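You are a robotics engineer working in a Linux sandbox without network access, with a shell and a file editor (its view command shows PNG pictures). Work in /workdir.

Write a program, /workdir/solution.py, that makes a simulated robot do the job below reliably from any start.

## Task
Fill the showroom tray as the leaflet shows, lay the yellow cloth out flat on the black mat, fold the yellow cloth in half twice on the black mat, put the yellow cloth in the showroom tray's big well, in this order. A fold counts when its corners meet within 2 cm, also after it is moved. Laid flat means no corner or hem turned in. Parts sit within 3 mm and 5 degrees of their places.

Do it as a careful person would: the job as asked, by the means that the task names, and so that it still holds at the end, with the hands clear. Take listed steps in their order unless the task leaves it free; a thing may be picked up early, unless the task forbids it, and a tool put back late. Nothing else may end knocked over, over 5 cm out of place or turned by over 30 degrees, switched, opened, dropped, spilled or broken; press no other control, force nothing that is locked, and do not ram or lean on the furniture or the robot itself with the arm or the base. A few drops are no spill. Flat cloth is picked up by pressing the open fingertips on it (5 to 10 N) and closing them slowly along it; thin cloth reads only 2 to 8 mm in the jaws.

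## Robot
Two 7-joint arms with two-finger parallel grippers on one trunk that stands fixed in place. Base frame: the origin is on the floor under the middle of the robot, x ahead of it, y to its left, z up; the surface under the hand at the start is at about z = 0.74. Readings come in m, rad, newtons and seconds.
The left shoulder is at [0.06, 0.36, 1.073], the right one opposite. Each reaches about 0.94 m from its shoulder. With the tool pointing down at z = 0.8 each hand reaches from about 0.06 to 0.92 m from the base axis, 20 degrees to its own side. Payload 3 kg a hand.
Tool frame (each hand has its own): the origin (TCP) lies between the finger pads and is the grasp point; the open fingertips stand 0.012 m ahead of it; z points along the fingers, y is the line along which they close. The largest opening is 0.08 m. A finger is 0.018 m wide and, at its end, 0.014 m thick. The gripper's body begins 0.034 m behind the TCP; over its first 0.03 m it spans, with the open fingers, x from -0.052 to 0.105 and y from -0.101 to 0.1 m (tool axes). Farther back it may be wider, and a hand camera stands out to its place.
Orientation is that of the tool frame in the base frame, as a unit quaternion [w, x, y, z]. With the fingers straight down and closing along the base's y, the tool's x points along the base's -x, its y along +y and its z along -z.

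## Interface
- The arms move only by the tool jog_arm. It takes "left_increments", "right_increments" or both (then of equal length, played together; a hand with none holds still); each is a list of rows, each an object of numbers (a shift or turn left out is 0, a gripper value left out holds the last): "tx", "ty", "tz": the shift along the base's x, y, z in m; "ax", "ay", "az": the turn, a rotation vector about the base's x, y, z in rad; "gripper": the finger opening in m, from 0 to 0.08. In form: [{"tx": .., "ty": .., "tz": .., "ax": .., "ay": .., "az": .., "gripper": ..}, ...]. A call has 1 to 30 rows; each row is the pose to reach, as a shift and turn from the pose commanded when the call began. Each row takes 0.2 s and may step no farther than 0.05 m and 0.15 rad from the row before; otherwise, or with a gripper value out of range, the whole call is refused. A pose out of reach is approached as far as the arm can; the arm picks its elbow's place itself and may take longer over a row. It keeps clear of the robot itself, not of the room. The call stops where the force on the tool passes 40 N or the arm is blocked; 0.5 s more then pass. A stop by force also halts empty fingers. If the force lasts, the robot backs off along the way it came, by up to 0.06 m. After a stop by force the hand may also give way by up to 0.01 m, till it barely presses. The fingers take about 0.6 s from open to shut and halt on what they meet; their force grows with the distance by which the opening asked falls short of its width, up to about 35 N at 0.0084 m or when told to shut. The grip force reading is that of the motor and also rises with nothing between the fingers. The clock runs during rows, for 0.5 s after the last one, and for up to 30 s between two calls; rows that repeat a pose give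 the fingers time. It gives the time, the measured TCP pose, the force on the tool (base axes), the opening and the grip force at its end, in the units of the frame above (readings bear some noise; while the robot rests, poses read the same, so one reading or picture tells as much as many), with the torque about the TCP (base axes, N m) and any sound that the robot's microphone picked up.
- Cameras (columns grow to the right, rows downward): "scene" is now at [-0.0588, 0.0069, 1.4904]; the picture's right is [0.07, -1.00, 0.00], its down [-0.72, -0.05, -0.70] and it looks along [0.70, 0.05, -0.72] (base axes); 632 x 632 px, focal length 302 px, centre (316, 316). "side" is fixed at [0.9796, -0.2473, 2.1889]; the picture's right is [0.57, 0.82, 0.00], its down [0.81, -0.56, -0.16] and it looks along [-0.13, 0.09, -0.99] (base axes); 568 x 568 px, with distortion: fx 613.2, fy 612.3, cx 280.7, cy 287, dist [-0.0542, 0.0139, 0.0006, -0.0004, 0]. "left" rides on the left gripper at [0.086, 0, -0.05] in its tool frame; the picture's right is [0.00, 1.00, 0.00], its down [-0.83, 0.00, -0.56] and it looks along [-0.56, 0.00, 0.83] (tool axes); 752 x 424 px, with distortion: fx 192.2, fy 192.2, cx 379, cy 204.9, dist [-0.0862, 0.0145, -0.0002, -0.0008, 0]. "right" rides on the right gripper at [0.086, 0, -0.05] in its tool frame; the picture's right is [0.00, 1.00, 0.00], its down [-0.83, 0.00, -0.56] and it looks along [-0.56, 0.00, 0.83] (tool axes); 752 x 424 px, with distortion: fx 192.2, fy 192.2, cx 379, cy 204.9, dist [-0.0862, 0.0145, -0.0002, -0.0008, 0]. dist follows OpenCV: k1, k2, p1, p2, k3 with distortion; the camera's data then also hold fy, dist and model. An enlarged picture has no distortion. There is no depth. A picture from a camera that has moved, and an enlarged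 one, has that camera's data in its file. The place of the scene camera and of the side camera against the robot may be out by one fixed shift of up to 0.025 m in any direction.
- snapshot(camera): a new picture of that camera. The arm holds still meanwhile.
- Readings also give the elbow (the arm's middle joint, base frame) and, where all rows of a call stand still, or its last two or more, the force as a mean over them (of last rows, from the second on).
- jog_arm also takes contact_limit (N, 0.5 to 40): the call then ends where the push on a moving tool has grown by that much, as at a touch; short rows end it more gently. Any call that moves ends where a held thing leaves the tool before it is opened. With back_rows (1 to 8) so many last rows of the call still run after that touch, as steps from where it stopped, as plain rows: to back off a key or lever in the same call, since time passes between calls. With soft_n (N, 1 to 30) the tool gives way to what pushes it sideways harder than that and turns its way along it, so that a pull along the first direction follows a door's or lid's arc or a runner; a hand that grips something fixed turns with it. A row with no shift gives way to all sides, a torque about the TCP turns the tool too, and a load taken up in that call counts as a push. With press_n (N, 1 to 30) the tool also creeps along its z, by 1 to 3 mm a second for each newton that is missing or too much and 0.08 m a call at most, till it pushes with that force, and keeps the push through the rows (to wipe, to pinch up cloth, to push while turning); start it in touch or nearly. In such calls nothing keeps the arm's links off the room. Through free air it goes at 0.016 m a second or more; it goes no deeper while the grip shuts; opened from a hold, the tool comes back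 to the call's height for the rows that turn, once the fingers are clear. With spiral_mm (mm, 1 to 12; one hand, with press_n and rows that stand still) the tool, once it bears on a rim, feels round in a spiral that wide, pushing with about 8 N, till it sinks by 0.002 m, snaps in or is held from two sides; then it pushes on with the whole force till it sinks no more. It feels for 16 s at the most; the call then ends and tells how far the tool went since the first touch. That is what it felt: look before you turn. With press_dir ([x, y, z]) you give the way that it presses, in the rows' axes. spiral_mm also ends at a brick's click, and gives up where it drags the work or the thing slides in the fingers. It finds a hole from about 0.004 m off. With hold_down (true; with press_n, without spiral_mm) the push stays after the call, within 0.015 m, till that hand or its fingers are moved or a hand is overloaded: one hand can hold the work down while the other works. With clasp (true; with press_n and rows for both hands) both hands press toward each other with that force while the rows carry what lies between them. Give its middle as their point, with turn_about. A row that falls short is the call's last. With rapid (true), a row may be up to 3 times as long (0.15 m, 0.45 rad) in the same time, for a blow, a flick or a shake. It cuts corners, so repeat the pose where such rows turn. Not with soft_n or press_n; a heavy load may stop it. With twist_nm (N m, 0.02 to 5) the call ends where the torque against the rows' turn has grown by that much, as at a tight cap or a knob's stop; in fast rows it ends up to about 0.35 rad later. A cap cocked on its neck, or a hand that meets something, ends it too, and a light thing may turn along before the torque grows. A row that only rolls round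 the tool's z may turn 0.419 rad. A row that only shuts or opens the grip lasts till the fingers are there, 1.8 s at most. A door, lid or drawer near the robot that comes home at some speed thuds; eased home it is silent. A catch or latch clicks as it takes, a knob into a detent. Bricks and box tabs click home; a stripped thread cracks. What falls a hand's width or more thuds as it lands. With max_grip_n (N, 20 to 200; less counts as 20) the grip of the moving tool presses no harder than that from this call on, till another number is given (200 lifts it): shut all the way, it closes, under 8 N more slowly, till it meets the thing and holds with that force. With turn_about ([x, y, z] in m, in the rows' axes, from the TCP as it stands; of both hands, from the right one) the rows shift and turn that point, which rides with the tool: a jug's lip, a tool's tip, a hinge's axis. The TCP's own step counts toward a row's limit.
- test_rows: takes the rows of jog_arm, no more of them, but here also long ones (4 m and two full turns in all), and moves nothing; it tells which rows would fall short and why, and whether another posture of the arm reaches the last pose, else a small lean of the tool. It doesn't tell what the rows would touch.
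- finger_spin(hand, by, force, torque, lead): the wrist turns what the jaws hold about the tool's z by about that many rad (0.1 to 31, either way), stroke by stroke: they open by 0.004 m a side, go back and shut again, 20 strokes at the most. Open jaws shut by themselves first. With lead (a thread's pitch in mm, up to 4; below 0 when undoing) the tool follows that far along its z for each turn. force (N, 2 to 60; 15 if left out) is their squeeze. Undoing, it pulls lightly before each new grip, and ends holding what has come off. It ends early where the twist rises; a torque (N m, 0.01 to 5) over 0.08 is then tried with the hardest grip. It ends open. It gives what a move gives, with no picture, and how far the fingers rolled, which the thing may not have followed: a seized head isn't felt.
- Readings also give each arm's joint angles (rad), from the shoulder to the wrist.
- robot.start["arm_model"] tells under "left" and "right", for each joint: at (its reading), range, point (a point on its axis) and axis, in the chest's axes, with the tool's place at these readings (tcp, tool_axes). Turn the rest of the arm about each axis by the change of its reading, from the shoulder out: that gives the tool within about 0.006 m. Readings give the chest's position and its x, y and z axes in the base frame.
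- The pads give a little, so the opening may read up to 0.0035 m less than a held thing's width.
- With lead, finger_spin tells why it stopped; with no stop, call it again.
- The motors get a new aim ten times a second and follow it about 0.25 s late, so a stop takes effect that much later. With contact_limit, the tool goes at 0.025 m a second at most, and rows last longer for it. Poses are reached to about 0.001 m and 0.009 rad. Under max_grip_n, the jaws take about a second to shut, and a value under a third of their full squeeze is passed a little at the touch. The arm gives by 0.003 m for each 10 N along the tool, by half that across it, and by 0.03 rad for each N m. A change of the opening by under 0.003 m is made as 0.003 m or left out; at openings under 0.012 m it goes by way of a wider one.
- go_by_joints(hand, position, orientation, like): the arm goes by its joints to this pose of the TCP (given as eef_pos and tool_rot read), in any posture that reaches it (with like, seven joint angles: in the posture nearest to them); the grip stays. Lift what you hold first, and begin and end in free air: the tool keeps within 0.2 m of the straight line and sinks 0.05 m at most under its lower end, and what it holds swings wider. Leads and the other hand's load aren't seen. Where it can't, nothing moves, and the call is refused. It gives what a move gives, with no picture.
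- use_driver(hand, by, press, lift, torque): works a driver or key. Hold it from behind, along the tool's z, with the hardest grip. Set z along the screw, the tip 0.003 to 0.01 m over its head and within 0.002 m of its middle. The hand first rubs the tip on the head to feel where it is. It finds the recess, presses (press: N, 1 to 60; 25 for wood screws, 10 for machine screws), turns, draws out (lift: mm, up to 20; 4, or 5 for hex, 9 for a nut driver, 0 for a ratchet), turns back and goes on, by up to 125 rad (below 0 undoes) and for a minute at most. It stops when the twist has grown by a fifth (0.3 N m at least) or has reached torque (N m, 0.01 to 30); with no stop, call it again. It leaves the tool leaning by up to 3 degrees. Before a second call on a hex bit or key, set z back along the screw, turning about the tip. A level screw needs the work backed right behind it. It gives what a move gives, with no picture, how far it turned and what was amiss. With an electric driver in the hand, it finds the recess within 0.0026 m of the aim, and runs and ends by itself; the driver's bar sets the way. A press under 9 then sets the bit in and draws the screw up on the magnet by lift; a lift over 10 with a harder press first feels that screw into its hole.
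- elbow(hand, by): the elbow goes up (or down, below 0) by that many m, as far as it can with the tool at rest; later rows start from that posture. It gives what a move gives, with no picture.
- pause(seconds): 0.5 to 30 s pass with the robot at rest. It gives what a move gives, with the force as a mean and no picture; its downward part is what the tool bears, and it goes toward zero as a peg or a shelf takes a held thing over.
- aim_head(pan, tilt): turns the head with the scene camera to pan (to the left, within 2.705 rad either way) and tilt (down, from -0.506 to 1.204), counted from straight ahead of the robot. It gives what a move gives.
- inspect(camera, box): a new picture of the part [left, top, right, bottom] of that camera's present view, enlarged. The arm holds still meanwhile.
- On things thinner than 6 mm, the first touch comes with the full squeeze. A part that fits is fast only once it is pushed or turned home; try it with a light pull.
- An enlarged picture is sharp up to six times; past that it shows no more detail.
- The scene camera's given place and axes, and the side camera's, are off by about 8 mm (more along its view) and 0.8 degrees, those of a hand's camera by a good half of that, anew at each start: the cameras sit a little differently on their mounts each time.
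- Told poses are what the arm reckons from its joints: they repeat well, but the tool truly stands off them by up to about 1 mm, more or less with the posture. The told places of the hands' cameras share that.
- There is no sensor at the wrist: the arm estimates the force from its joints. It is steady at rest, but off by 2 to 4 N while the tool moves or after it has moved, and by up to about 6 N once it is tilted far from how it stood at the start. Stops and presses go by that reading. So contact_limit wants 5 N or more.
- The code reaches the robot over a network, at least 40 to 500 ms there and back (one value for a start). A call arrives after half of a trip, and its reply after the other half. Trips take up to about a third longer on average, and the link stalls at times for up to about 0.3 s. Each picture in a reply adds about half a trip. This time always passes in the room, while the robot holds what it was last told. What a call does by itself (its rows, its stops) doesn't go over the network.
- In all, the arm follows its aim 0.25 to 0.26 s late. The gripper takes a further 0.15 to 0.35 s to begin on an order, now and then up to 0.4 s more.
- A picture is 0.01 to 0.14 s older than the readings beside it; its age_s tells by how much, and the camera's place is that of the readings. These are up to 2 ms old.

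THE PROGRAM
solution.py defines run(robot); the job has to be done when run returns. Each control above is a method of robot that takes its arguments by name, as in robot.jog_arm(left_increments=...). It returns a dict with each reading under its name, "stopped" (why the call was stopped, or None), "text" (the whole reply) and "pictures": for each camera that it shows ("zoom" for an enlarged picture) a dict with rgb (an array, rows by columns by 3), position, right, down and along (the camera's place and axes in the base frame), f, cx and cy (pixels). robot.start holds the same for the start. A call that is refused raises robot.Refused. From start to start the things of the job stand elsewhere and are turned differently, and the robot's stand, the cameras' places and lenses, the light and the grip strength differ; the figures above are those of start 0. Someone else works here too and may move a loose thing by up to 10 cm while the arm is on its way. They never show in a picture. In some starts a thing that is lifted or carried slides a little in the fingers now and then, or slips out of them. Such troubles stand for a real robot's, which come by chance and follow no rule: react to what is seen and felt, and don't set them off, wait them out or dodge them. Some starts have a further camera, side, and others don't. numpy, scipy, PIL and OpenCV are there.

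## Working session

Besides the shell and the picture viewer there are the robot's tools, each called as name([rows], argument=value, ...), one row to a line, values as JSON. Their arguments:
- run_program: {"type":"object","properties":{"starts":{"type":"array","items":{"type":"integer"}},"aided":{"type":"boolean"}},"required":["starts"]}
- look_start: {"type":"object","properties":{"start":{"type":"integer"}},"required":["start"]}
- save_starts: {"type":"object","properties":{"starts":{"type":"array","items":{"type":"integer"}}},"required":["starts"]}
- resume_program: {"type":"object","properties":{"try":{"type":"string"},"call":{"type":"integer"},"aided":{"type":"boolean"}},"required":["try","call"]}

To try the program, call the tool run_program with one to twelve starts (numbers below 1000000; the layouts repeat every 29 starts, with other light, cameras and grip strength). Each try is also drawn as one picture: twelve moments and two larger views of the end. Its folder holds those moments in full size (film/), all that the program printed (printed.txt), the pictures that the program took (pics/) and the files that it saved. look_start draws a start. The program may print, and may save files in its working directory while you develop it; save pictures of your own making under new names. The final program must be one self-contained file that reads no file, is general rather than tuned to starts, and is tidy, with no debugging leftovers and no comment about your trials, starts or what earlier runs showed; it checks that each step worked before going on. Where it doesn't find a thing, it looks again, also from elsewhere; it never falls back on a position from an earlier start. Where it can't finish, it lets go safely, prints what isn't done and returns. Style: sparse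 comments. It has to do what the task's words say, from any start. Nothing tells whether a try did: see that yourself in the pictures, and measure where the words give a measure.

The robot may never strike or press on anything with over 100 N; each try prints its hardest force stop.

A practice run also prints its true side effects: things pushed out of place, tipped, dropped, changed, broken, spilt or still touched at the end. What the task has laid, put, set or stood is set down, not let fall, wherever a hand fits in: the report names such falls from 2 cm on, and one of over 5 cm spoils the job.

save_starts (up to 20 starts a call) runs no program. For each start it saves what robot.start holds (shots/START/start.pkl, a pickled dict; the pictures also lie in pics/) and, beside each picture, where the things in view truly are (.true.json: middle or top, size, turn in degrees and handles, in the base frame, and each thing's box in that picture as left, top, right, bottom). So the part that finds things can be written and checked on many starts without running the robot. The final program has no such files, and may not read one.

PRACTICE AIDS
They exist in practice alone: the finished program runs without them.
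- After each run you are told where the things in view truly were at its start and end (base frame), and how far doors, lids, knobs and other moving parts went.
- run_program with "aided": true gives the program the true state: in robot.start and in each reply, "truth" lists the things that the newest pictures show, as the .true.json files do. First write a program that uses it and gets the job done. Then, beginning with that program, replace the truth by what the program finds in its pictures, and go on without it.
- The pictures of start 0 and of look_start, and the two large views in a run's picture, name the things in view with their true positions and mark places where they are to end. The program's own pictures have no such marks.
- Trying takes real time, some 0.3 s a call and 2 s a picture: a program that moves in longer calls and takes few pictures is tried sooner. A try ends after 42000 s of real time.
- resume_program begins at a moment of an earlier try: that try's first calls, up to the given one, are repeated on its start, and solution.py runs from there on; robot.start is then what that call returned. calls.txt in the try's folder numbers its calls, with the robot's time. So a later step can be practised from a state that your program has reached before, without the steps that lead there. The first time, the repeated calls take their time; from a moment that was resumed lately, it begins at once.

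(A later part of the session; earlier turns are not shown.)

```bash
cd /workdir && cat src/a_core.py src/c_room.py src/f_main.py
```

```text
"""Fill the showroom tray, lay the cloth flat, fold it twice and put it in the big well."""
import collections
import copy
import itertools
import math

import cv2
import numpy as np
from scipy import ndimage, optimize
from scipy.spatial.transform import Rotation

UP = np.array([0.0, 0.0, 1.0])
TIP = 0.012


class Trouble(Exception):
    """A step failed and could not be made good."""


def norm(v):
    return float(np.linalg.norm(v))


def unit(v):
    return np.asarray(v, float) / max(norm(v), 1e-12)


def wrap(a, period=2 * math.pi):
    return (a + period / 2) % period - period / 2


def heading(v):
    return math.atan2(v[1], v[0])


def along(a):
    return np.array([math.cos(a), math.sin(a)])


def perp(v):
    return np.array([-v[1], v[0]])


def at(xy, z):
    return np.array([xy[0], xy[1], z], float)


def lattice(*axes):
    return np.array(list(itertools.product(*axes)), float)


def rot_z(a):
    c, s = math.cos(a), math.sin(a)
    return np.array([[c, -s, 0], [s, c, 0], [0, 0, 1.0]])


def rot_vec(v):
    return cv2.Rodrigues(np.asarray(v, float))[0]


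def tool_rot(angles):
    """Yaw of the camera side, pitch of the fingers toward that side, roll along the jaws."""
    euler = np.reshape(angles, (-1, 3)) * [1, -1, 1] + [0, 0, math.pi]
    return Rotation.from_euler('ZYX', euler).as_matrix().reshape(*np.shape(angles), 3)


def row_count(change, speed):
    return max(1, math.ceil(max(norm(change[:3]) / (0.2 * speed), np.abs(change[3:]).sum() / 0.135)))


def raised(pose, by):
    return pose + np.array([0, 0, by, 0, 0, 0])


def level(pose, z):
    return raised(pose, z - pose[2])


def tool_angles(rot, near_yaw):
    yaw = math.atan2(rot[1, 0], rot[0, 0])
    return np.array([near_yaw + wrap(yaw - near_yaw), math.asin(np.clip(rot[2, 0], -1, 1)),
                     math.atan2(-rot[2, 1], -rot[2, 2])])


# ---------------------------------------------------------------- arms

class Arm:
    def __init__(self, rig, name):
        self.rig, self.name = rig, name
        self.side = 1 if name == 'left' else -1
        model = rig.robot.start['arm_model'][name]
        points = np.array(model['point'])
        self.shoulder = points[0] + rig.robot.start['chest position']
        self.stretch = norm(points[3] - points[0]) + norm(points[4] - points[3])
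        tool_z = np.array(model['tool_axes'])[:, 2]
        hand = np.array(model['tcp']) - points[5]
        self.hand_length = abs(float(hand @ tool_z))
        self.hand_offset = math.sqrt(hand @ hand - self.hand_length ** 2)
        self.angles = np.array([self.side * math.pi, 0, 0])
        self.opening = 0.08

    def read(self, key):
        return self.rig.last[f'{self.name}_{key}']

    @property
    def pos(self):
        return np.array(self.read('eef_pos'))

    @property
    def rot(self):
        w, x, y, z = self.read('tool_rot')
        return Rotation.from_quat([x, y, z, w]).as_matrix()

    @property
    def width(self):
        return self.read('grip_width')

    @property
    def pose(self):
        return np.r_[self.pos, self.angles]

    @property
    def lost(self):
        """Whether the last move ended because the held thing left this hand."""
        reason = self.rig.last['stopped'] or ''
        return 'left the tool' in reason and f'{self.name} hand' in reason

    def azimuth(self, p):
        out = np.asarray(p)[..., :2] - self.shoulder[:2]
        return np.arctan2(out[..., 1], out[..., 0])

    def wrist(self, poses):
        axis = tool_rot(poses[..., 3:])[..., 2]
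        back = poses[..., :3] - self.hand_length * axis
        out = back - self.shoulder
        out = out - (out * axis).sum(-1, keepdims=True) * axis
        return back - self.hand_offset * out / np.linalg.norm(out, axis=-1, keepdims=True)

    def slack(self, poses):
        """Reach to spare at these poses (position and angles), in m; below 0 also past the wrist's range."""
        poses = np.asarray(poses, float)
        turn = self.side * (poses[..., 3] - self.azimuth(poses))
        spare = self.stretch - np.linalg.norm(self.wrist(poses) - self.shoulder, axis=-1)
        return np.where((turn < -0.35) | (turn > 5.0), -1.0, spare)

    def unwrap(self, poses):
        """The same poses, their yaws turned into the wrist's range."""
        poses = np.array(poses, float)
        azimuth = self.azimuth(poses)
        poses[..., 3] = azimuth + self.side * ((self.side * (poses[..., 3] - azimuth) + 0.8) % (2 * math.pi) - 0.8)
        return poses

    def settle(self, pose):
        """Go to a pose in free air by the joints, into the plain elbow-up posture."""
        p, angles, azimuth = pose[:3], pose[3:], self.azimuth(pose)
        x, y, z, w = Rotation.from_matrix(tool_rot(angles)).as_quat()
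        like = [-self.side * azimuth, 0.6, 0, 1.6, 0, 1.0, self.side * (angles[0] - azimuth) - math.pi]
        reply = self.rig.robot.go_by_joints(hand=self.name, position=[float(v) for v in p],
                                            orientation=[w, x, y, z], like=[float(v) for v in like])
        self.angles = np.array(angles, float)
        self.rig.note(reply)

    def go(self, *stops, **options):
        return self.rig.go({self: stops}, **options)

    def grip(self, opening, rows=3, **options):
        self.opening = opening
        return self.rig.jog({self: [{'gripper': opening}] * rows}, **options)


class Rig:
    def __init__(self, robot):
        self.robot = robot
        self.last = robot.start
        self.left, self.right = Arm(self, 'left'), Arm(self, 'right')
        self.arms = (self.left, self.right)
        self.note(robot.start)
        self.head = Camera(self, 'scene')
        for arm in self.arms:
            arm.camera = Camera(self, arm.name, arm)

    def note(self, reply):
        self.last = reply
        for arm in self.arms:
            arm.angles = tool_angles(arm.rot, arm.angles[0])
        return reply

    def other(self, arm):
        return self.left if arm is self.right else self.right

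    def jog(self, rows, **options):
        return self.note(self.robot.jog_arm(**{f'{a.name}_increments': r for a, r in rows.items()}, **options))

    def pause(self, seconds):
        self.note(self.robot.pause(seconds=seconds))

    def go(self, stops, speed=0.22, opening=None, **options):
        """Move each arm through its poses, in step with the other; tell whether they got there."""
        path = {arm: [arm.pose] for arm in stops}
        for ends in zip(*stops.values()):
            count = max(row_count(end - path[arm][-1], speed) for arm, end in zip(stops, ends))
            for arm, end in zip(stops, ends):
                path[arm] += list(np.linspace(path[arm][-1], end, count + 1)[1:])
        total = len(next(iter(path.values()))) - 1
        done = 0
        while done < total:
            count = min(30, total - done)
            while any(abs(path[a][done + k][3] - path[a][done][3]) > 2.6 for a in path for k in range(count + 1)):
                count -= 1
            rows = {arm: self.rows(arm, path[arm][done:done + count + 1], opening) for arm in path}
            reply = self.jog(rows, **options)
            if reply['stopped'] or 'out of reach' in reply['text']:
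                return False
            done += count
        return True

    @staticmethod
    def rows(arm, poses, opening):
        p0, r0 = arm.pos, arm.rot
        shift_lag = poses[0][:3] - p0
        turn_lag = Rotation.from_matrix(tool_rot(poses[0][3:]) @ r0.T).as_rotvec()
        if opening is not None:
            arm.opening = opening
        rows = []
        for k, pose in enumerate(poses[1:], 1):
            caught = min(1.0, k * 0.004 / max(norm(shift_lag), 1e-9), k * 0.01 / max(norm(turn_lag), 1e-9))
            shift = pose[:3] - p0 - (1 - caught) * shift_lag
            turn = Rotation.from_matrix(tool_rot(pose[3:]) @ r0.T @ rot_vec((caught - 1) * turn_lag)).as_rotvec()
            row = dict(zip(('tx', 'ty', 'tz', 'ax', 'ay', 'az'), map(float, np.r_[shift, turn])))
            if opening is not None:
                row['gripper'] = float(opening)
            rows.append(row)
        return rows


# ---------------------------------------------------------------- cameras

class View:
    """One picture; its camera's told place is corrected by that camera's mount error."""

    def __init__(self, data, camera):
        self.rgb, self.camera = data['rgb'], camera
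        self.told_pos = np.array(data['position'], float)
        u, _, vt = np.linalg.svd(np.array([data['right'], data['down'], data['along']], float).T)
        self.told_rot = u @ vt
        self.focal = np.array([data['f'], data.get('fy', data['f'])])
        self.centre = np.array([data['cx'], data['cy']]) - 0.5
        self.dist = np.array(data['dist'], float) if 'dist' in data else None
        self.size = np.array(self.rgb.shape[1::-1])
        self.hands = {arm.name: (arm.pos, arm.rot, arm.width) for arm in camera.rig.arms}
        self.tints = {}

    def pose(self):
        mount = self.camera.mount
        return self.told_pos + self.told_rot @ mount[:3], self.told_rot @ rot_vec(mount[3:])

    @property
    def eye(self):
        return self.pose()[0]

    def project(self, points):
        pos, rot = self.pose()
        q = (np.asarray(points, float) - pos) @ rot
        xy = q[..., :2] / np.maximum(q[..., 2:], 1e-3)
        if self.dist is not None:
            k1, k2, p1, p2, k3 = self.dist
            x, y = xy[..., 0], xy[..., 1]
            r2 = x * x + y * y
            k = 1 + r2 * (k1 + r2 * (k2 + r2 * k3))
            xy = np.stack([x * k + 2 * p1 * x * y + p2 * (r2 + 2 * x * x),
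                           y * k + p1 * (r2 + 2 * y * y) + 2 * p2 * x * y], -1)
        return xy * self.focal + self.centre

    def rays(self, pixels):
        pixels = np.asarray(pixels, float)
        xy = ((pixels - self.centre) / self.focal).reshape(-1, 1, 2)
        if self.dist is not None:
            xy = cv2.undistortPointsIter(xy, np.eye(3), self.dist, None, None,
                                         (cv2.TERM_CRITERIA_COUNT, 30, 0))
        return (np.c_[xy.reshape(-1, 2), np.ones(len(xy))] @ self.pose()[1].T).reshape(*pixels.shape[:-1], 3)

    def on_plane(self, pixels, z):
        pos, rays = self.eye, self.rays(pixels)
        return pos + rays * (z - pos[2]) / rays[..., 2:]

    def sees(self, pixels, margin=0):
        return np.all((pixels >= margin) & (pixels <= self.size - 1 - margin), -1)


class Camera:
    def __init__(self, rig, name, arm=None):
        self.rig, self.name, self.arm = rig, name, arm
        self.mount = np.zeros(6)
        self.gain = np.ones(3)
        pictures = rig.robot.start['pictures']
        self.whole = View(pictures[name], self) if name in pictures else None

    def snap(self):
        self.whole = View(self.rig.robot.snapshot(camera=self.name)['pictures'][self.name], self)
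        return self.whole

    def expected(self):
        """The last whole view, moved to where the camera is now."""
        view = copy.copy(self.whole or self.snap())
        if self.arm:
            pos, rot, _ = view.hands[self.name]
            turn = self.arm.rot @ rot.T
            view.told_pos, view.told_rot = self.arm.pos + turn @ (view.told_pos - pos), turn @ view.told_rot
        return view

    def zoom(self, points):
        """An enlarged picture that holds these points."""
        view = self.expected()
        pixels = np.clip(view.project(np.reshape(points, (-1, 3))), 0, view.size)
        half = np.maximum(np.ptp(pixels, axis=0) / 2, view.size / 14)
        middle = np.clip((pixels.max(0) + pixels.min(0)) / 2, view.size / 14, view.size * 13 / 14)
        box = np.r_[np.maximum(middle - half, 0), np.minimum(middle + half, view.size)]
        reply = self.rig.robot.inspect(camera=self.name, box=[int(v) for v in box])
        return View(reply['pictures']['zoom'], self)


def cube(centre, half):
    return np.asarray(centre) + np.array(list(itertools.product((-1, 1), repeat=3))) * half


# ---------------------------------------------------------------- what is where, and ways through it

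STOCK = [(PACK, colour) for colour in ORDER] + [(WATCH, colour) for colour in ORDER] + \
    [(CHARGER, 'blue')] * 4 + [(BOTTLE, 'sky')]
LENS_PLACE = np.array([0.086, 0, -0.05])
LENS_AXIS = np.array([-0.56, 0, 0.83])
LEAFLET_END, WALL = 0.45, -0.32


def walls(centre, half, radius, height):
    points = skin((*half, 0), radius)
    return np.unique(points[rim_distance(points[:, :2], half, radius) > -0.001], axis=0) + at(centre, height)


TRAY_SKIN = np.concatenate([lattice(np.linspace(-0.087, 0.25, 21), np.linspace(-0.168, 0.088, 16), [0]),
                            walls((0, 0), (0.087, 0.089), 0, 0.02), walls(RINGS[4], (0.017, 0.017), 0.017, 0.013),
                            *(walls(slot, (0.014, 0.022), 0, 0.013) for slot in SLOTS.values())])

# low and high corners of the boxes that make up one half of the hand, in its own frame
BODY = np.array([[[-0.052, 0, -0.126], [0.034, 0.101, -0.034]], [[0, 0, -0.086], [0.105, 0.028, -0.034]],
                 [[-0.058, 0, -0.24], [0.058, 0.058, -0.105]]])
FINGER = np.array([[[-0.009, 0, -0.002], [0.009, 0.015, TIP]], [[-0.0105, 0, -0.016], [0.0105, 0.02, -0.002]],
                   [[-0.0105, 0, -0.034], [0.0105, 0.028, -0.016]]])
BODY_CORNERS = np.concatenate([lattice(box[:, 0], box[1, 1] * np.array([-1, 1]), box[:, 2]) for box in BODY])


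def box_gap(points, low, high):
    gaps = [np.maximum(low[k] - points[..., k], points[..., k] - high[k]) for k in range(3)]
    return np.maximum(np.maximum(gaps[0], gaps[1]), gaps[2])


class Room:
    def __init__(self, rig):
        self.rig = rig
        self.table = 0.74
        self.tray = self.leaflet = self.mat = None
        self.parts = []

    # -- free space

    def off_mat(self, xy):
        return rim_distance((xy - self.mat.pos[:2]) @ self.mat.rot[:2, :2], MAT.half, 0)

    def off_tray(self, xy):
        return rim_distance((xy - self.tray.pos[:2]) @ self.tray.rot[:2, :2] - PLATE_MIDDLE, PLATE_HALF, 0)

    def floor(self, xy):
        return self.table + TRAY_FLOOR * (self.off_tray(xy) < 0)

    def clearance(self, points):
        """How far these points keep from the table, and from the leaflet and the wall by the tray."""
        gap = points[..., 2] - self.table - 0.002
        if self.leaflet:
            foot, normal = self.leaflet
            side = points[..., 1] - foot[1]
            gap = np.min([gap, np.maximum((points - foot) @ normal, side - LEAFLET_END), side - WALL], axis=0)
        return gap

    def gaps(self, arm, poses, opening, parts, load=None):
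        """For each pose, how far the hand and its load keep from each of the parts, and (None) from the rest."""
        poses = np.asarray(poses, float).reshape(-1, 6)
        rots, wrist = tool_rot(poses[:, 3:]), arm.wrist(poses)
        corners = poses[:, None, :3] + BODY_CORNERS @ rots.transpose(0, 2, 1)
        rest = np.minimum(self.clearance(corners).min(1), self.clearance(wrist) - 0.07) - 0.005
        skins = {part: part.world(part.kind.skin) for part in parts}
        skins[None] = self.tray.world(TRAY_SKIN) if self.tray else np.zeros((1, 3))
        low, high = poses[:, :3].min(0) - [0.25, 0.25, 0.12], poses[:, :3].max(0) + 0.25
        gaps = {}
        for owner, points in skins.items():
            points = points[((points > low) & (points < high)).all(1)]
            local = ((points - poses[:, None, :3]) @ rots).astype(np.float32)
            gap = np.linalg.norm(points[::4] - wrist[:, None], axis=-1).min(1, initial=1) - 0.07
            if load:
                gap = np.minimum(gap, box_gap((local - load.pos) @ load.rot, -load.kind.half, load.kind.half).min(1, initial=1))
            local[..., 1] = np.abs(local[..., 1])
            for box in np.r_[BODY, FINGER + [0, opening / 2, 0]].astype(np.float32):
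                wide = 0.003 * bool(owner and owner.kind.tall and box[0, 2] < -0.05)
                gap = np.minimum(gap, box_gap(local, *box).min(1, initial=1) - wide)
            gaps[owner] = gap
        gaps[None] = np.minimum(gaps[None], rest)
        return gaps

    def gap(self, arm, poses, opening, parts=None, load=None):
        apart = np.linalg.norm(np.reshape(poses, (-1, 6))[:, :2] - self.rig.other(arm).pos[:2], axis=1) - 0.24
        return np.min([apart, *self.gaps(arm, poses, opening, self.parts if parts is None else parts, load).values()], axis=0)

    def route(self, arm, start, end, heights, *shape):
        """Stops from over the start to over the end, at the first of these heights that has a free way."""
        vias = lattice(np.arange(0.55, 0.9, 0.05), (start[1] + end[1]) / 2 + np.arange(-0.25, 0.26, 0.05), [0])[:, :2]
        detour = np.linalg.norm(vias - start[:2], axis=1) + np.linalg.norm(vias - end[:2], axis=1)
        for z in heights:
            a, b = level(start, z), level(end, z)
            ways = [[a, b]]
            for via in vias[np.argsort(detour)][:25]:
                ways += [[a, np.r_[via, z, (a[3:] + b[3:]) / 2], b], [a, np.r_[via, a[2:]], np.r_[via, b[2:]], b]]
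            needed = min(0.008, self.gap(arm, [a, b], *shape).min() - 0.001)
            spare = min(0.008, arm.slack([a, b]).min() - 0.002)
            if needed < 0.001:
                continue
            for way in ways:
                poses = np.concatenate([np.linspace(p, q, 1 + row_count(q - p, 0.05)) for p, q in zip(way, way[1:])])
                if arm.slack(poses).min() >= spare and all(self.gap(arm, some, *shape).min() >= needed
                                                           for some in (poses[::5], poses)):
                    return way
        return None

    def travel(self, arm, end, opening=None):
        """Take the empty hand over everything to this pose."""
        self.untwist(arm)
        z = max(min(arm.pos[2], end[2]), self.table + 0.11)
        way = self.route(arm, arm.pose, end, (z, z + 0.05, z + 0.1), opening or arm.opening)
        if way is None:
            return False
        if arm.pos[2] < way[0][2] - 0.002:
            if not arm.go(way[0]):
                return False
        return arm.go(*way[1:-1], *([way[-1]] if end[2] < way[-1][2] - 0.002 else []), end, opening=opening)

    def untwist(self, arm):
        """Bring a shoulder or wrist that has wound itself up back into the plain posture."""
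        joints = arm.read('joint angles')
        if abs(joints[2]) > 1.2 or abs(joints[4]) > 1.6 or arm.angles[1] > 1:
            high = level(arm.pose, max(arm.pos[2], self.table + 0.24))
            arm.go(high)
            high[:2], high[4:] = arm.shoulder[:2] + 0.62 * along(arm.azimuth(high)), 0
            try:
                arm.settle(high)
            except self.rig.robot.Refused:
                pass

    def berth(self, arm):
        return np.array([0.6, 0.55 if arm.side > 0 else self.tray.pos[1] - 0.06, self.table + 0.24])

    def park(self, arm):
        end = np.r_[self.berth(arm), 0, 0, 0]
        end[3] = arm.azimuth(end) + arm.side * np.clip(arm.side * (arm.angles[0] - arm.azimuth(arm.pos)), 0, 4.5)
        if norm(arm.pos - end[:3]) > 0.02:
            self.travel(arm, end)

    # -- looking

    def aim(self, arm, target, eyes, opening=None, yaws=np.arange(24) * math.pi / 12):
        """Put the hand's camera at the first of these places from which it can face the target."""
        for eye in eyes:
            angles = lattice(yaws, (0, 0.2, 0.4, 0.6, 0.75), [0])
            rots = tool_rot(angles)
            poses = arm.unwrap(np.c_[eye - rots @ LENS_PLACE, angles])
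            off = np.arccos(np.clip(rots @ LENS_AXIS @ unit(target - eye), -1, 1))
            good = (off < 0.3) & (arm.slack(poses) > 0.012) & (poses[:, 2] > self.table + 0.1) & \
                (self.gap(arm, poses, 0.08) > 0.008)
            cost = np.where(good, off + 0.15 * np.abs(poses[:, 3] - arm.angles[0]), np.inf)
            if good.any() and self.travel(arm, poses[np.argmin(cost)], opening):
                return True
        return False

    def look_down(self, arm, spot, half, over=0.3 * UP):
        target = at(spot, self.table)
        back = at(unit(arm.shoulder[:2] - target[:2]), 0)
        if self.aim(arm, target, [target + over + back * d for d in (0, 0.05, 0.1, 0.18, 0.26)], opening=0.08):
            return [arm.camera.zoom(cube(target, [half, half, 0]))]
        return []

    def find_tray(self):
        """Find the tray, and from several sides of it the right camera's mount error."""
        rig, arm = self.rig, self.rig.right
        balance(rig.head.whole or rig.head.snap())
        self.park(rig.left)
        for spot in ((0.74, -0.33), (0.72, -0.15), (0.6, -0.4), (0.7, 0.05)):
            self.aim(arm, at(spot, self.table), [at(spot, self.table + 0.32) - [0.1, 0, 0]])
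            balance(arm.camera.snap())
            self.tray = find_tray(arm.camera.whole, self.table, tray_kind(FLOORS.values()))
            if self.tray:
                break
        else:
            raise Trouble('the tray was not found')
        self.tray.pos[2] = self.table + TRAY_FLOOR
        self.leaflet = self.tray.world([0.255, 0, 0]), self.tray.rot @ [-0.9, 0, 0.44]
        views = [arm.camera.whole]
        self.tray.pos[2] = self.touch(arm, self.tray.world([0, -0.02, 0]), self.tray.yaw - math.pi / 2)
        self.table = self.tray.pos[2] - TRAY_FLOOR
        for marks, turn, out in ((FLOORS, 0, 0.03), (LABELS, 0, 0.04), (LABELS, -1, 0.06), (FLOORS, -1, 0.12),
                                 (FLOORS, -2, 0.12), (FLOORS, -2, -0.01), (FLOORS, -3, 0.1), (LABELS, -3, 0.06)):
            row, yaw = self.tray.world([mark[0] for mark in marks.values()]).reshape(-1, 3), self.tray.yaw + turn * QUARTER
            eye = row.mean(0) + at(out * along(yaw), 0.18)
            if self.aim(arm, row.mean(0), [eye - [back, 0, 0] for back in (0, 0.02, 0.05)], yaws=yaw + np.array([0, -0.3, 0.3])):
                views.append(arm.camera.zoom(row + cube([0, 0, 0], 0.012)[:, None]))
        self.tray.kind = tray_kind([*FLOORS.values(), *LABELS.values()])
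        fit([self.tray], views, cameras=[arm.camera], reaches=(0.012, 0.012, 0.008, 0.005, 0.003, 0.002, 0.001, 0.001))
        if self.tray.support < 0.7:
            raise Trouble('the tray could not be measured')

    def follow_tray(self, riders):
        """Measure the tray again; if it has slid, the riders go along with it."""
        arm, old = self.rig.right, copy.copy(self.tray)
        covered = {(part.kind, part.colour) for part in self.parts if self.off_tray(part.pos[:2]) < 0}
        seen = copy.copy(old)
        seen.kind = tray_kind([PLATE] + [marks[colour] for kind, marks in ((WATCH, FLOORS), (PACK, LABELS))
                                         for colour in ORDER if (kind, colour) not in covered])
        views = self.look_down(arm, old.world(at(PLATE_MIDDLE, 0))[:2], 0.18)
        fit([seen], views, self.parts, reaches=(0.012, 0.008, 0.005, 0.003, 0.002, 0.001))
        if seen.support < 0.5:
            seen = find_tray(arm.camera.snap(), self.table, seen.kind)
            if seen is None:
                return
            seen.pos[2] = old.pos[2]
            fit([seen], views, reaches=(0.005, 0.003, 0.002, 0.001))
        note('tray', seen, old)
        if np.linalg.norm(seen.world(PLATE[0]) - old.world(PLATE[0]), axis=1).max() > 0.0028:
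            for thing in [self.tray, *riders]:
                thing.pos, thing.rot = seen.world((thing.pos - old.pos) @ old.rot), seen.rot @ old.rot.T @ thing.rot

    def touch(self, arm, spot, yaw):
        """The height of the surface at this spot, by feel."""
        pose = arm.unwrap(np.r_[spot + (TIP + 0.035) * UP, yaw, 0, 0])
        self.travel(arm, pose, 0.04)
        arm.go(raised(pose, -0.027), speed=0.025, contact_limit=6)
        for _ in range(3):
            before = arm.pos[2]
            arm.grip(0.04, rows=6, press_n=6)
            if before - arm.pos[2] < 0.002:
                break
        height = arm.pos[2] - TIP
        arm.go(raised(pose, 0.05), opening=0.08)
        return height

    def find_leaflet(self):
        arm, views = self.rig.right, []
        for side in (-0.1, 0.02, -0.04, 0.1):
            if self.aim(arm, self.tray.world([0.1, side, 0]), [self.tray.world([0.1, side, 0.28])],
                        yaws=self.tray.yaw + np.array([-1.3, 1.3])):
                views.append(arm.camera.snap())
            found = len(views) > 1 and find_leaflet(views[-2:], self.tray, self.table)
            if found:
                self.leaflet = found
                return

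    def survey(self, wanted, near=()):
        """Find the wanted parts afresh: near these places, then beside the tray, then all over the table."""
        origin = self.tray.pos[:2]
        rounds = [[xy + side for xy in near for side in ((0.04, 0.03), (-0.04, -0.03))],
                  origin + [(0.17, 0.17), (0.15, 0.32), (0.05, 0.34), (-0.05, 0.33), (-0.03, 0.17)],
                  origin + [(0.07, 0.2), (0, 0), (0.17, -0.02), (0.07, -0.12), (0, 0.46), (0.18, 0.44), (0.1, 0.6)]]
        wanted, views, spots = list(wanted), [], []
        for stops in rounds:
            for spot in stops:
                views += self.look_over(spot)
                spots.append(spot)
            for kind, colour in dict.fromkeys(wanted * bool(views)):
                box = np.min(spots, axis=0) - 0.13, np.max(spots, axis=0) + 0.13
                for part in find_parts(kind, colour, views, self.floor, box, self.parts, wanted.count((kind, colour))):
                    if part.fallen or part.support < 0.55 or \
                            sum(view.sees(view.project(part.world(kind.skin))).all() for view in views) < 1 + kind.tall:
                        close = [view for over in ((0.06, 0, 0.26), (-0.06, 0.07, 0.26), (-0.06, -0.07, 0.26))
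                                 for view in self.look_over(part.pos[:2], 0.08, np.array(over))]
                        views, box = views + close, (part.pos[:2] - 0.03, part.pos[:2] + 0.03)
                        part = next(iter(find_parts(kind, colour, close or views, self.floor, box, self.parts)), None)
                    if part:
                        if part.fallen and kind is PACK:
                            label_up(views, part)
                        self.parts.append(part)
                        wanted.remove((kind, colour))
            if not wanted:
                break
        for part in self.parts:
            seen = copy.copy(part)
            fit([seen], views, [other for other in self.parts if other is not part], reaches=(0.003, 0.002, 0.001))
            if seen.support > 0.5 and not part.placed:
                part.pos, part.rot = seen.pos, seen.rot
        return wanted

    def look_over(self, spot, half=0.11, over=0.3 * UP):
        """A view from above, by the right hand where it gets there."""
        for arm in self.rig.arms[::-1]:
            if norm(spot - arm.shoulder[:2]) < 0.93:
                self.park(self.rig.other(arm))
                views = self.look_down(arm, spot, half, over)
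                if views:
                    return views
        return []

    def calibrate(self):
        """Find the mount errors of the head's and the left hand's cameras from the parts."""
        rig = self.rig
        middle = np.mean([part.pos for part in self.parts], axis=0)
        self.park(rig.right)
        calibrate(rig.head, [rig.head.zoom([part.pos + cube([0, 0, 0], 0.04) for part in self.parts])],
                  self.parts, self.floor)
        views = []
        target = at(middle[:2] + [-0.02, 0.06], self.table)
        for offset in ((-0.1, 0.1, 0.24), (0.02, 0.2, 0.22), (0, 0.04, 0.26)):
            back = at(unit(rig.left.shoulder[:2] - target[:2]), 0)
            if self.aim(rig.left, target, [target + offset + back * d for d in (0, 0.04, 0.08, 0.14)]):
                if not views:
                    balance(rig.left.camera.snap())
                views.append(rig.left.camera.zoom(cube(target, [0.12, 0.12, 0])))
        if views:
            calibrate(rig.left.camera, views, self.parts, self.floor)
        self.park(rig.left)

    def find_mat(self):
        rig, area = self.rig, self.tray.world([0.1, 0.57, -TRAY_FLOOR])
        self.mat = find_mat([rig.head.zoom(cube(area, [0.3, 0.35, 0]))], self.tray, self.table)
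        if self.mat is None and self.look_down(rig.left, area[:2], 0.3):
            self.mat = find_mat([rig.left.camera.snap()], self.tray, self.table)
        if self.mat is None:
            raise Trouble('the mat was not found')


# ---------------------------------------------------------------- the job

def fill_tray(room):
    room.find_tray()
    room.find_leaflet()
    missing = room.survey(STOCK)
    if missing:
        raise Trouble('not all parts were found')
    room.calibrate()
    room.find_mat()
    Filler(room).fill()


def fold_cloth(room):
    Folder(room).finish()


def clear_hands(room):
    """Set down whatever is still held, and take both hands up and away."""
    for arm in room.rig.arms:
        if arm.opening == 0:
            arm.go(level(arm.pose, room.table + TIP), speed=0.025, contact_limit=7)
            arm.grip(min(arm.width + 0.012, 0.08))
        if arm.pos[2] < room.table + 0.15:
            arm.go(level(arm.pose, room.table + 0.16), speed=0.1)
    for arm in room.rig.arms * bool(room.tray):
        room.park(arm)


def run(robot):
    room = Room(Rig(robot))
    left = ['fill the showroom tray', 'lay the cloth flat, fold it twice and put it in the big well']
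    try:
        for step in (fill_tray, fold_cloth):
            step(room)
            left.pop(0)
    except (Trouble, robot.Refused) as trouble:
        print(f"Not done: {'; '.join(left)} ({trouble})")
    clear_hands(room)
```

```bash
cd /workdir && sed -n 280,318p src/e_cloth.py; cat dev/y.py dev/w.py dev/w_tow.py dev/w_clamp.py; cat dev/mk.sh dev/m_cloth.py dev/k2.py dev/r.sh dev/b.sh; ls dev
```

```text
                self.fronts += front_edge(view, room.mat, room.table)
                if not cloth.found:
                    break
                off, self.where = norm(cloth.middle - self.where), cloth.middle
                if cloth.whole and off < 0.1:
                    break
            if cloth.found:
                note('look', cloth, self)
                return cloth
        raise Trouble('the cloth was not found')

    def hanging(self, middle, rise):
        """The length and the area of the cloth as it hangs from the hands, seen from the head."""
        points = lattice([middle[0]], middle[1] + np.arange(-0.2, 0.2, 0.004), self.surface + np.arange(rise, 0, -0.004))
        view = self.rig.head.zoom(points)
        mask = sample(tint(view, 'yellow'), view.project(points)).reshape(100, -1) > 0.5
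        note('hanging', view)
        return 0.004 * np.sum(mask.sum(0) > 10), 0.004 ** 2 * mask.sum()

    # -- laying it flat

    def pairs(self, cloth):
        """Ways to take two tips of the cloth: (merit, spots for the left and the right hand, side that they lie on)."""
        for a, b in itertools.permutations(cloth.tips, 2):
            line, span = unit(a.pos - b.pos), norm(a.pos - b.pos)
            way = np.sign((cloth.middle - a.pos) @ perp(line))
            spots = np.array([tip.pos + 0.024 * tip.inward + 0.008 * way * perp(line) for tip in (a, b)])
            if norm(spots[0] - spots[1]) < 0.095 or abs(wrap(heading(spots[0] - spots[1]) - 1.75)) > 1.15:
                continue
            first, last = (a.index, b.index)[::-int(way)]
            between = cloth.stretch(first, last + len(cloth.points) * (last < first))
            notch = np.max((between - a.pos) @ perp(line) * way)
            spoilt = sum(norm(spot - other) < 0.035 for spot in spots for other in self.rucks + self.missed)
            hem = math.exp(-((len(between) * CELL - SIDE) / 0.035) ** 2) * (cloth.area > 0.4 * SIDE ** 2)
            merit = a.merit + b.merit + (1 + hem) * math.sqrt(a.merit * b.merit) + min(span, SIDE) + 0.5 * hem - \
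                25 * notch - 0.5 * (way > 0) - 0.4 * spoilt - 3 * (span > 0.3 and cloth.area > 0.7 * SIDE ** 2)
            yield merit + self.chance.normal(0, 0.2 * (len(self.areas) > 4)), spots, way

    def stance(self, spots):

K = dict(path=((0.2, 0.145, 0.15), (0.135, 0.115, 0.08), (0.03, 0.022, 0.1), (0, 0.009, 0.06)), tilt=0.2, opening=0.032, outside=-0.014, roll=0.0, force=5.5, stow=True, draw=0.011, side=0.0035, inside=0.003, pitch=-0.3)
def trace(tag, F, c=None, cam=None):
    arm = F.rig.right
    v = cam.snap() if cam else F.rig.head.zoom(cube(at(F.grips([arm])[0] + [0.03, 0.0] if c is None else c, 0.8), [0.08, 0.14, 0.09]))
    im = v.rgb[..., ::-1].copy()
    if cam: im = im[100:, 214:538].copy()
    cv2.putText(im, '%s %.0f' % (tag, SPY[0].t), (5, 30), 0, 1.0, (0, 0, 255), 2); SHOTS.append(im); sheet()
    print('%.0f' % SPY[0].t, '  ', tag, np.round(SPY[0].own() * 1000).astype(int).tolist(), 'max', gaps4().max())
def lay2(F, grips, end, way, length, tilt, drag=0.04):
    trace('hang', F, cam=F.rig.left.camera)
    for back, rise, speed in K['path']:
        assert F.carry(grips, end - back * way, rise, K['tilt'] * at(perp(way), 0), speed=speed)
        trace('lay', F, cam=F.rig.left.camera)
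    return True
def peel2(F, edge, ahead):
    arm = F.rig.left
    poses = {arm: F.toe(arm, edge - 0.043 * ahead, heading(ahead) + QUARTER, (0,))}
    assert F.fits(poses) and F.approach(poses, 0.052) and F.land(poses, 5.5)
    F.press(poses, np.r_[np.linspace(0.052, 0.052 - K['draw'], 4)[1:], [0.052 - K['draw']] * 2], ahead / 2); F.rise(poses)
def fold2(F, cloth):
    left, right = F.rig.arms
    near_right, far_right, far_left, near_left = cloth.corners
    ahead = -perp(unit(far_left + near_left - far_right - near_right))
    middle, yaw = cloth.corners.mean(0) + K['side'] * perp(ahead), heading(ahead)
    hem = cloth.edge_point(ahead, middle)
    if K['draw']:
        peel2(F, hem, ahead); cloth = F.look(); print('receded', (hem - cloth.edge_point(ahead, middle)) @ ahead * 1000); trace('peeled', F, F.where)
    hem, fold = cloth.edge_point(ahead, middle), cloth.edge_point(-ahead, middle)
    poses = {left: F.toe(left, hem - K['inside'] * ahead, yaw, (K['pitch'], -0.15)), right: F.toe(right, fold + 0.004 * ahead, yaw, (0.5, 0.65))}
    assert F.fits(poses) and F.pinch(poses)
    middle, grips = F.grips(poses)
    assert F.carry(grips, middle, 0.035, speed=0.1); trace('35', F, cam=left.camera)
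    end = np.array([middle[0], max(0.135, F.room.mat.pos[1] - MAT.half[1] + 0.012)])
    F.folds, F.where = 2, end + 0.07 * LEFT
    assert F.carry(grips, middle, 0.145, speed=0.1) and lay2(F, grips, end, -perp(ahead), SIDE / 2, 0.2)
    F.let_go(poses)
def stow2(F, cloth):
    arm, tray = F.rig.right, F.room.tray
    near_right, far_right, far_left, near_left = cloth.corners
    inward, way, opening = unit(far_left + near_left - far_right - near_right), -along(tray.yaw), K['opening']
    pose = F.toe(arm, cloth.edge_point(-inward) + (opening / 2 - K['outside']) * inward, heading(inward) + QUARTER, (0,))
    pose[5] = K['roll']; y = tool_rot(pose[3:])[:, 1]
    if (y[:2] @ inward) * y[2] < 0: pose[5] *= -1
    pose[2] += 0.001; poses = {arm: pose}
    print('stow pose', pose, F.fits(poses))
    assert F.approach(poses, opening) and F.land(poses, K['force']); trace('landed', F, cam=arm.camera); print(LAND)
    ws = np.r_[np.arange(opening, 0, -0.005)[1:], 0, 0, 0]
    for part in (ws[:2], ws[2:4], ws[4:]):
        F.press(poses, part, -inward / 2); trace('%.0f' % (arm.width * 1000), F, cam=arm.camera); say('', arm)
    F.rise(poses, 0.012); print('  width', arm.width); trace('held', F, cam=arm.camera)
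    if not K['stow'] or arm.width < 0.0008: return
    middle, grips = F.grips([arm])
    turned = {arm: (0 * way, np.array([arm.angles[0] + wrap(heading(way) - heading(-inward)), 0, 0]))}
    end, floor, F.where = tray.pos[:2] + 0.035 * way, tray.pos[2] - F.surface, tray.pos[:2]
    assert F.carry(grips, middle, 0.17, speed=0.07); trace('up', F, cam=arm.camera)
    for back, rise, speed in (0.15, 0.16, 0.12), (0.135, 0.11, 0.08), (0.04, 0.03, 0.08), (0, 0.012, 0.06):
        assert F.carry(turned, end - back * way, floor + rise, 0.2 * at(perp(way), 0), speed=speed)
        trace('stow', F, cam=arm.camera)
    F.let_go([arm])
def job(robot):
    room = resumed(robot, 141); F = Folder(room); F.where = F.home - [0.07, 0]; F.fronts = [room.mat.pos[0] - 0.22]; F.folds = 1
    cloth = F.look()
    if cloth.area > 0.03: fold2(F, cloth); cloth = F.look(); trace('packet', F, F.where)
    stow2(F, cloth)
    if F.rig.right.opening: F.look(); trace('end', F, F.where)
def run(robot): guarded(robot, job)

def job(robot):
    room = resumed(robot, 141); F = Folder(room); L, R = F.rig.arms; F.surface += 0.04
    def err(poses): return [(round(norm(a.pos - p[:3]) * 1000), round(float(np.abs(a.angles - p[3:]).max()), 2)) for a, p in poses.items()]
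    for mx, my in ((0.73, 0.14), (0.73, 0.34), (0.78, 0.24)):
        hem, fold = np.array([mx - 0.04, my - 0.033]), np.array([mx - 0.165, my - 0.033])
        for pitch in (-0.35,):
            poses = {L: F.toe(L, hem, 0, (-0.3, -0.15)), R: F.toe(R, fold, math.pi, (pitch,))}
            print(mx, my, pitch, 'fits', F.fits(poses), poses[R])
            if poses[R] is None: continue
            print('  approach', F.approach(poses, 0.04), F.rig.go({a: [p] for a, p in poses.items()}, speed=0.1), err(poses))
            middle, grips = F.grips(poses); end = np.array([mx - 0.165, my - 0.09])
            for turn, where, rise in ((0, middle, 0.11), (0.5, middle + 0.03 * AHEAD, 0.11), (1.0, middle + 0.06 * AHEAD, 0.11), (QUARTER, end + 0.2 * AHEAD, 0.11), (QUARTER, end, 0.0)):
                g = {a: (rot_z(turn)[:2, :2] @ o, an + [turn, 0, 0]) for a, (o, an) in grips.items()}
                p = F.held(g, where, rise); print('  ', turn, F.rig.go({a: [q] for a, q in p.items()}, speed=0.15), err(p), [np.round(q[3:], 2) for q in p.values()])
        F.withdraw(); room.park(L)
        angles = np.array([-QUARTER, 0, 0.9]); z = tool_rot(angles)[:, 2]
        pose = np.r_[np.array([mx - 0.225, my - 0.09, 0.747]) - TIP * z, angles]; back = pose - np.r_[0.04 * z, 0, 0, 0]
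        print('  clamp', room.travel(R, raised(back, 0.12) * [1, 1, 1, 1, 0, 0], 0.07), R.go(raised(back, 0.1)), R.go(back, speed=0.08), R.go(pose, speed=0.04), err({R: pose}), R.read('joint angles'))
        R.go(back, raised(back, 0.1), raised(back, 0.12) * [1, 1, 1, 1, 0, 0])

W = dict(inside=0.004, pitch=-0.3, opening=0.032, last=0.35)
def tow(F, cloth):
    arm, room, tray = F.rig.right, F.room, F.room.tray
    near_right, far_right, far_left, near_left = cloth.corners
    way, opening = -unit(far_left + near_left - far_right - near_right), W['opening']
    poses = {arm: F.toe(arm, cloth.edge_point(way) - W['inside'] * way, heading(way), (W['pitch'],))}
    assert F.approach(poses, opening) and F.land(poses, 5.5); trace('landed', F, cam=arm.camera); print(LAND)
    F.press(poses, np.r_[np.arange(opening, 0, -0.005)[1:], 0, 0, 0]); F.rise(poses, 0.012); print('  width', arm.width); trace('held', F, cam=arm.camera)
    middle, grips = F.grips([arm]); way = -perp(along(tray.yaw)); F.where = tray.pos[:2]; floor = tray.pos[2] - F.surface
    assert F.carry(grips, middle + 0.1 * way, 0.012, speed=0.05); trace('tow', F, cam=arm.camera); trace('tow', F)
    for ahead, rise, pitch in (-0.15, 0.008, -0.3), (-0.11, 0.035, -0.2), (-0.02, 0.03, 0), (0.03, 0.022, 0.2), (0.06, 0.014, W['last']):
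        g = {arm: (0 * way, np.array([heading(way), pitch, 0]))}; p = F.held(g, tray.pos[:2] + ahead * way, floor + rise)
        gap = min(room.gaps(arm, p[arm], 0.04, room.parts).values()); print('gap', gap); assert gap > 0.003
        assert F.carry(g, tray.pos[:2] + ahead * way, floor + rise, speed=0.07); trace('tow', F, cam=arm.camera)
        if ahead < 0: trace('tow', F)
    F.let_go([arm])
def job(robot):
    room = resumed(robot, 141); F = Folder(room); F.where = F.home + [-0.07, 0.08]; F.folds = 2
    tow(F, F.look()); F.look(); trace('end', F, F.where)

W = dict(over=0.02, lean=0.9, high=0.006, inside=0.0, grab=0.04)
def clamp(F, cloth):
    arm, room, tray = F.rig.right, F.room, F.room.tray
    edge = cloth.edge_point(-AHEAD); print('fronts', F.fronts, 'edge', edge)
    assert F.slide(edge + W['grab'] * AHEAD, (F.front - W['over'] - edge[0]) * AHEAD)
    F.where = F.where - 0.06 * AHEAD; cloth = F.look(); edge = cloth.edge_point(-AHEAD); print('fronts', F.fronts, 'edge', edge); trace('slid', F, F.where)
    angles = np.array([-QUARTER, 0, W['lean']]); z = tool_rot(angles)[:, 2]
    pose = np.r_[np.array([F.front + W['inside'], edge[1], room.table + W['high']]) - TIP * z, angles]
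    back = pose - np.r_[0.04 * z, 0, 0, 0]
    room.park(F.rig.left); assert room.travel(arm, raised(back, 0.12) * [1, 1, 1, 1, 0, 0], 0.07)
    print(arm.go(raised(back, 0.1)), arm.go(back, speed=0.08), arm.go(pose, speed=0.04, contact_limit=10), arm.pose, pose, arm.read('joint angles'), arm.read('elbow'))
    trace('open', F, cam=arm.camera); trace('open', F, edge)
    for ws in ((0.06, 0.05, 0.04, 0.03), (0.022, 0.014), (0.007, 0, 0, 0)):
        F.rig.jog({arm: [{'gripper': w} for w in ws]}, max_grip_n=200); arm.opening = ws[-1]; trace('%.1f' % (arm.width * 1000), F, cam=arm.camera); say('', arm)
    middle, grips = F.grips([arm]); way = -along(tray.yaw)
    upright, turned = ({arm: (0 * way, np.array([yaw, 0, 0]))} for yaw in (-QUARTER, tray.yaw - 3 * QUARTER))
    end, floor, F.where = tray.pos[:2] + 0.052 * way, tray.pos[2] - F.surface, tray.pos[:2]
    assert F.carry(grips, middle, 0.04, speed=0.05) and F.carry(upright, middle + 0.06 * AHEAD, 0.17, speed=0.07); trace('up', F, cam=arm.camera); trace('up', F)
    for back, rise, speed in (0.175, 0.16, 0.1), (0.16, 0.125, 0.08), (0.04, 0.03, 0.08), (0, 0.012, 0.06):
        assert F.carry(turned, end - back * way, floor + rise, 0.2 * at(perp(way), 0), speed=speed)
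        trace('stow', F, cam=arm.camera)
    F.let_go([arm])
def job(robot):
    room = resumed(robot, 141); F = Folder(room); F.where = F.home + [-0.07, 0.08]; F.folds = 2
    clamp(F, F.look()); F.look(); trace('end', F, F.where)
#!/bin/bash
cd /workdir; cat src/*.py dev/dbg.py dev/hooks.py dev/bases_data.py dev/res.py $(for j in $@; do echo dev/$j.py; done) > solution.py; python3 -m py_compile solution.py; date

def gaps4():
    c = SPY[0].own(); return np.round([norm(c[i] - c[j]) * 1000 for i, j in ((0, 1), (1, 2), (2, 3), (3, 0), (0, 2), (1, 3))]).astype(int)
_note = note
def note(tag, *a):
    if tag == 'look':
        o, F = a; c = SPY[0].cloth
        print('%.0f' % SPY[0].t, 'LOOK f%d' % F.folds, '%.0f%%' % (o.area / 0.000729), 'at', np.round(o.middle * 1000).astype(int), 'sides', np.round(o.sides * 1000).astype(int), 'diag', np.round(np.linalg.norm(o.corners[:2] - o.corners[2:], axis=1) * 1000).astype(int), 'dent %.0f bulge %.0f' % (o.dent * 1000, o.bulge * 1000), '| open', c['lies_open'], 'gaps', gaps4(), 'top', c['top_z'])
        top('%d' % SPY[0].t, o); STUCK.append(SPY[0].t)
        if len(STUCK) > 3 and STUCK[-1] == STUCK[-3]: raise Trouble('stuck')
        if len(STUCK) >= LIMIT[0]: raise Trouble('limit')
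    elif tag == 'hanging':
        SHOTS.append(a[0].rgb[..., ::-1].copy()); sheet()
    elif tag == 'under':
        SHOTS.append(a[0].rgb[:, 164:588, ::-1].copy()); sheet(); print('    under %.2f' % a[1], gaps4())
    elif tag == 'landed':
        LAND.append('%.0f:' % a[0] + ','.join('%.1f/%.1f' % (arm.read('ft_force')[2], 1000 * (arm.pos[2] - p[2])) for arm, p in a[1].items()))
    elif tag == 'pinched':
        print('    pinched', *a, '|', *LAND); LAND.clear()
    else: _note(tag, *a)
def wrapped(name):
    plain = getattr(Folder, name)
    def f(self, *a, **k):
        print('%.0f' % SPY[0].t, ' >', name, *[np.round(x, 3) for x in a if isinstance(x, np.ndarray)]); r = plain(self, *a, **k)
        if STOP and name == STOP[0]: self.look(); raise Trouble('stop')
        return r
    setattr(Folder, name, f)
LAND = []; LIMIT = [32]; STOP = []; STUCK = []
for _n in ('spread', 'smooth', 'move', 'fetch', 'fold_once', 'fold_again', 'stow'): wrapped(_n)

def job(robot):
    rig = Rig(robot); room = Room(rig); fill_tray(room)
    print('%.0f' % SPY[0].t, 'TRAY FILLED')
    pickle.dump(dict(start={k: robot.start[k] for k in ('arm_model', 'chest position')}, cams={c.name: (c.mount.tolist(), c.gain.tolist()) for c in (rig.head, rig.left.camera, rig.right.camera)},
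                     well=room.tray.pos.tolist(), leaflet=[v.tolist() for v in room.leaflet]), open('base.pkl', 'wb'))
    F = Folder(room)
    try: F.finish()
    finally: print('front', F.front, 'mat', room.mat.pos)
    clear_hands(room); return 'done'
def run(robot): guarded(robot, job)
#!/bin/bash
cd /workdir; date; r=$(ls -d runs/* | tail -1); echo $r; grep -v 'as much as was asked' $r/log.txt | cut -c1-420; tail -n 1 $r/calls.txt; cp $r/sheet.png tmp/m1.png
#!/bin/bash
# cloth part of the logs of the last batch
cd /workdir; date; n=${1:-$(ls runs | tail -1 | cut -c1-3)}
for r in runs/${n}_*; do echo "=== $r $(grep -c MOVE $r/log.txt) moves"; if grep -q 'TRAY FILLED' $r/log.txt; then sed -n '/TRAY FILLED/,$p' $r/log.txt; else tail -n 12 $r/log.txt; fi | grep -v 'as much as was asked\|^  File\|^    \|Traceback\| > spread' | cut -c1-170; done
addbase.py
b.sh
base.py
bases.py
bases_data.py
c1.py
c10.py
c11.py
c12.py
c13.py
c14.py
c15.py
c16.py
c17.py
c18.py
c19.py
c2.py
c20.py
c3.py
c4.py
c5.py
c6.py
c7.py
c8.py
c9.py
callat.py
cl.py
crop.py
dbg.py
e1.py
e10.py
e2.py
e3.py
e4.py
e5.py
e6.py
e7.py
e8.py
e9.py
e_cloth_045.txt
e_cloth_048.txt
e_cloth_old.txt
ed.py
exp.py
heaps.py
hooks.py
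k1.py
k2.py
k3.py
last.sh
m_cloth.py
m_fall.py
m_tray.py
mk.sh
mont.py
off.py
own.py
pairs.py
r.sh
reach.py
res.py
src_048
summ.py
t1.py
t10.py
t11.py
t12.py
t13.py
t14.py
t15.py
t16.py
t17.py
t18.py
t19.py
t2.py
t20.py
t21.py
t22.py
t3.py
t4.py
t5.py
t6.py
t7.py
t8.py
t9.py
truth.py
v1.py
vw.py
w.py
w_clamp.py
w_tow.py
x.py
y.py
z.py
```

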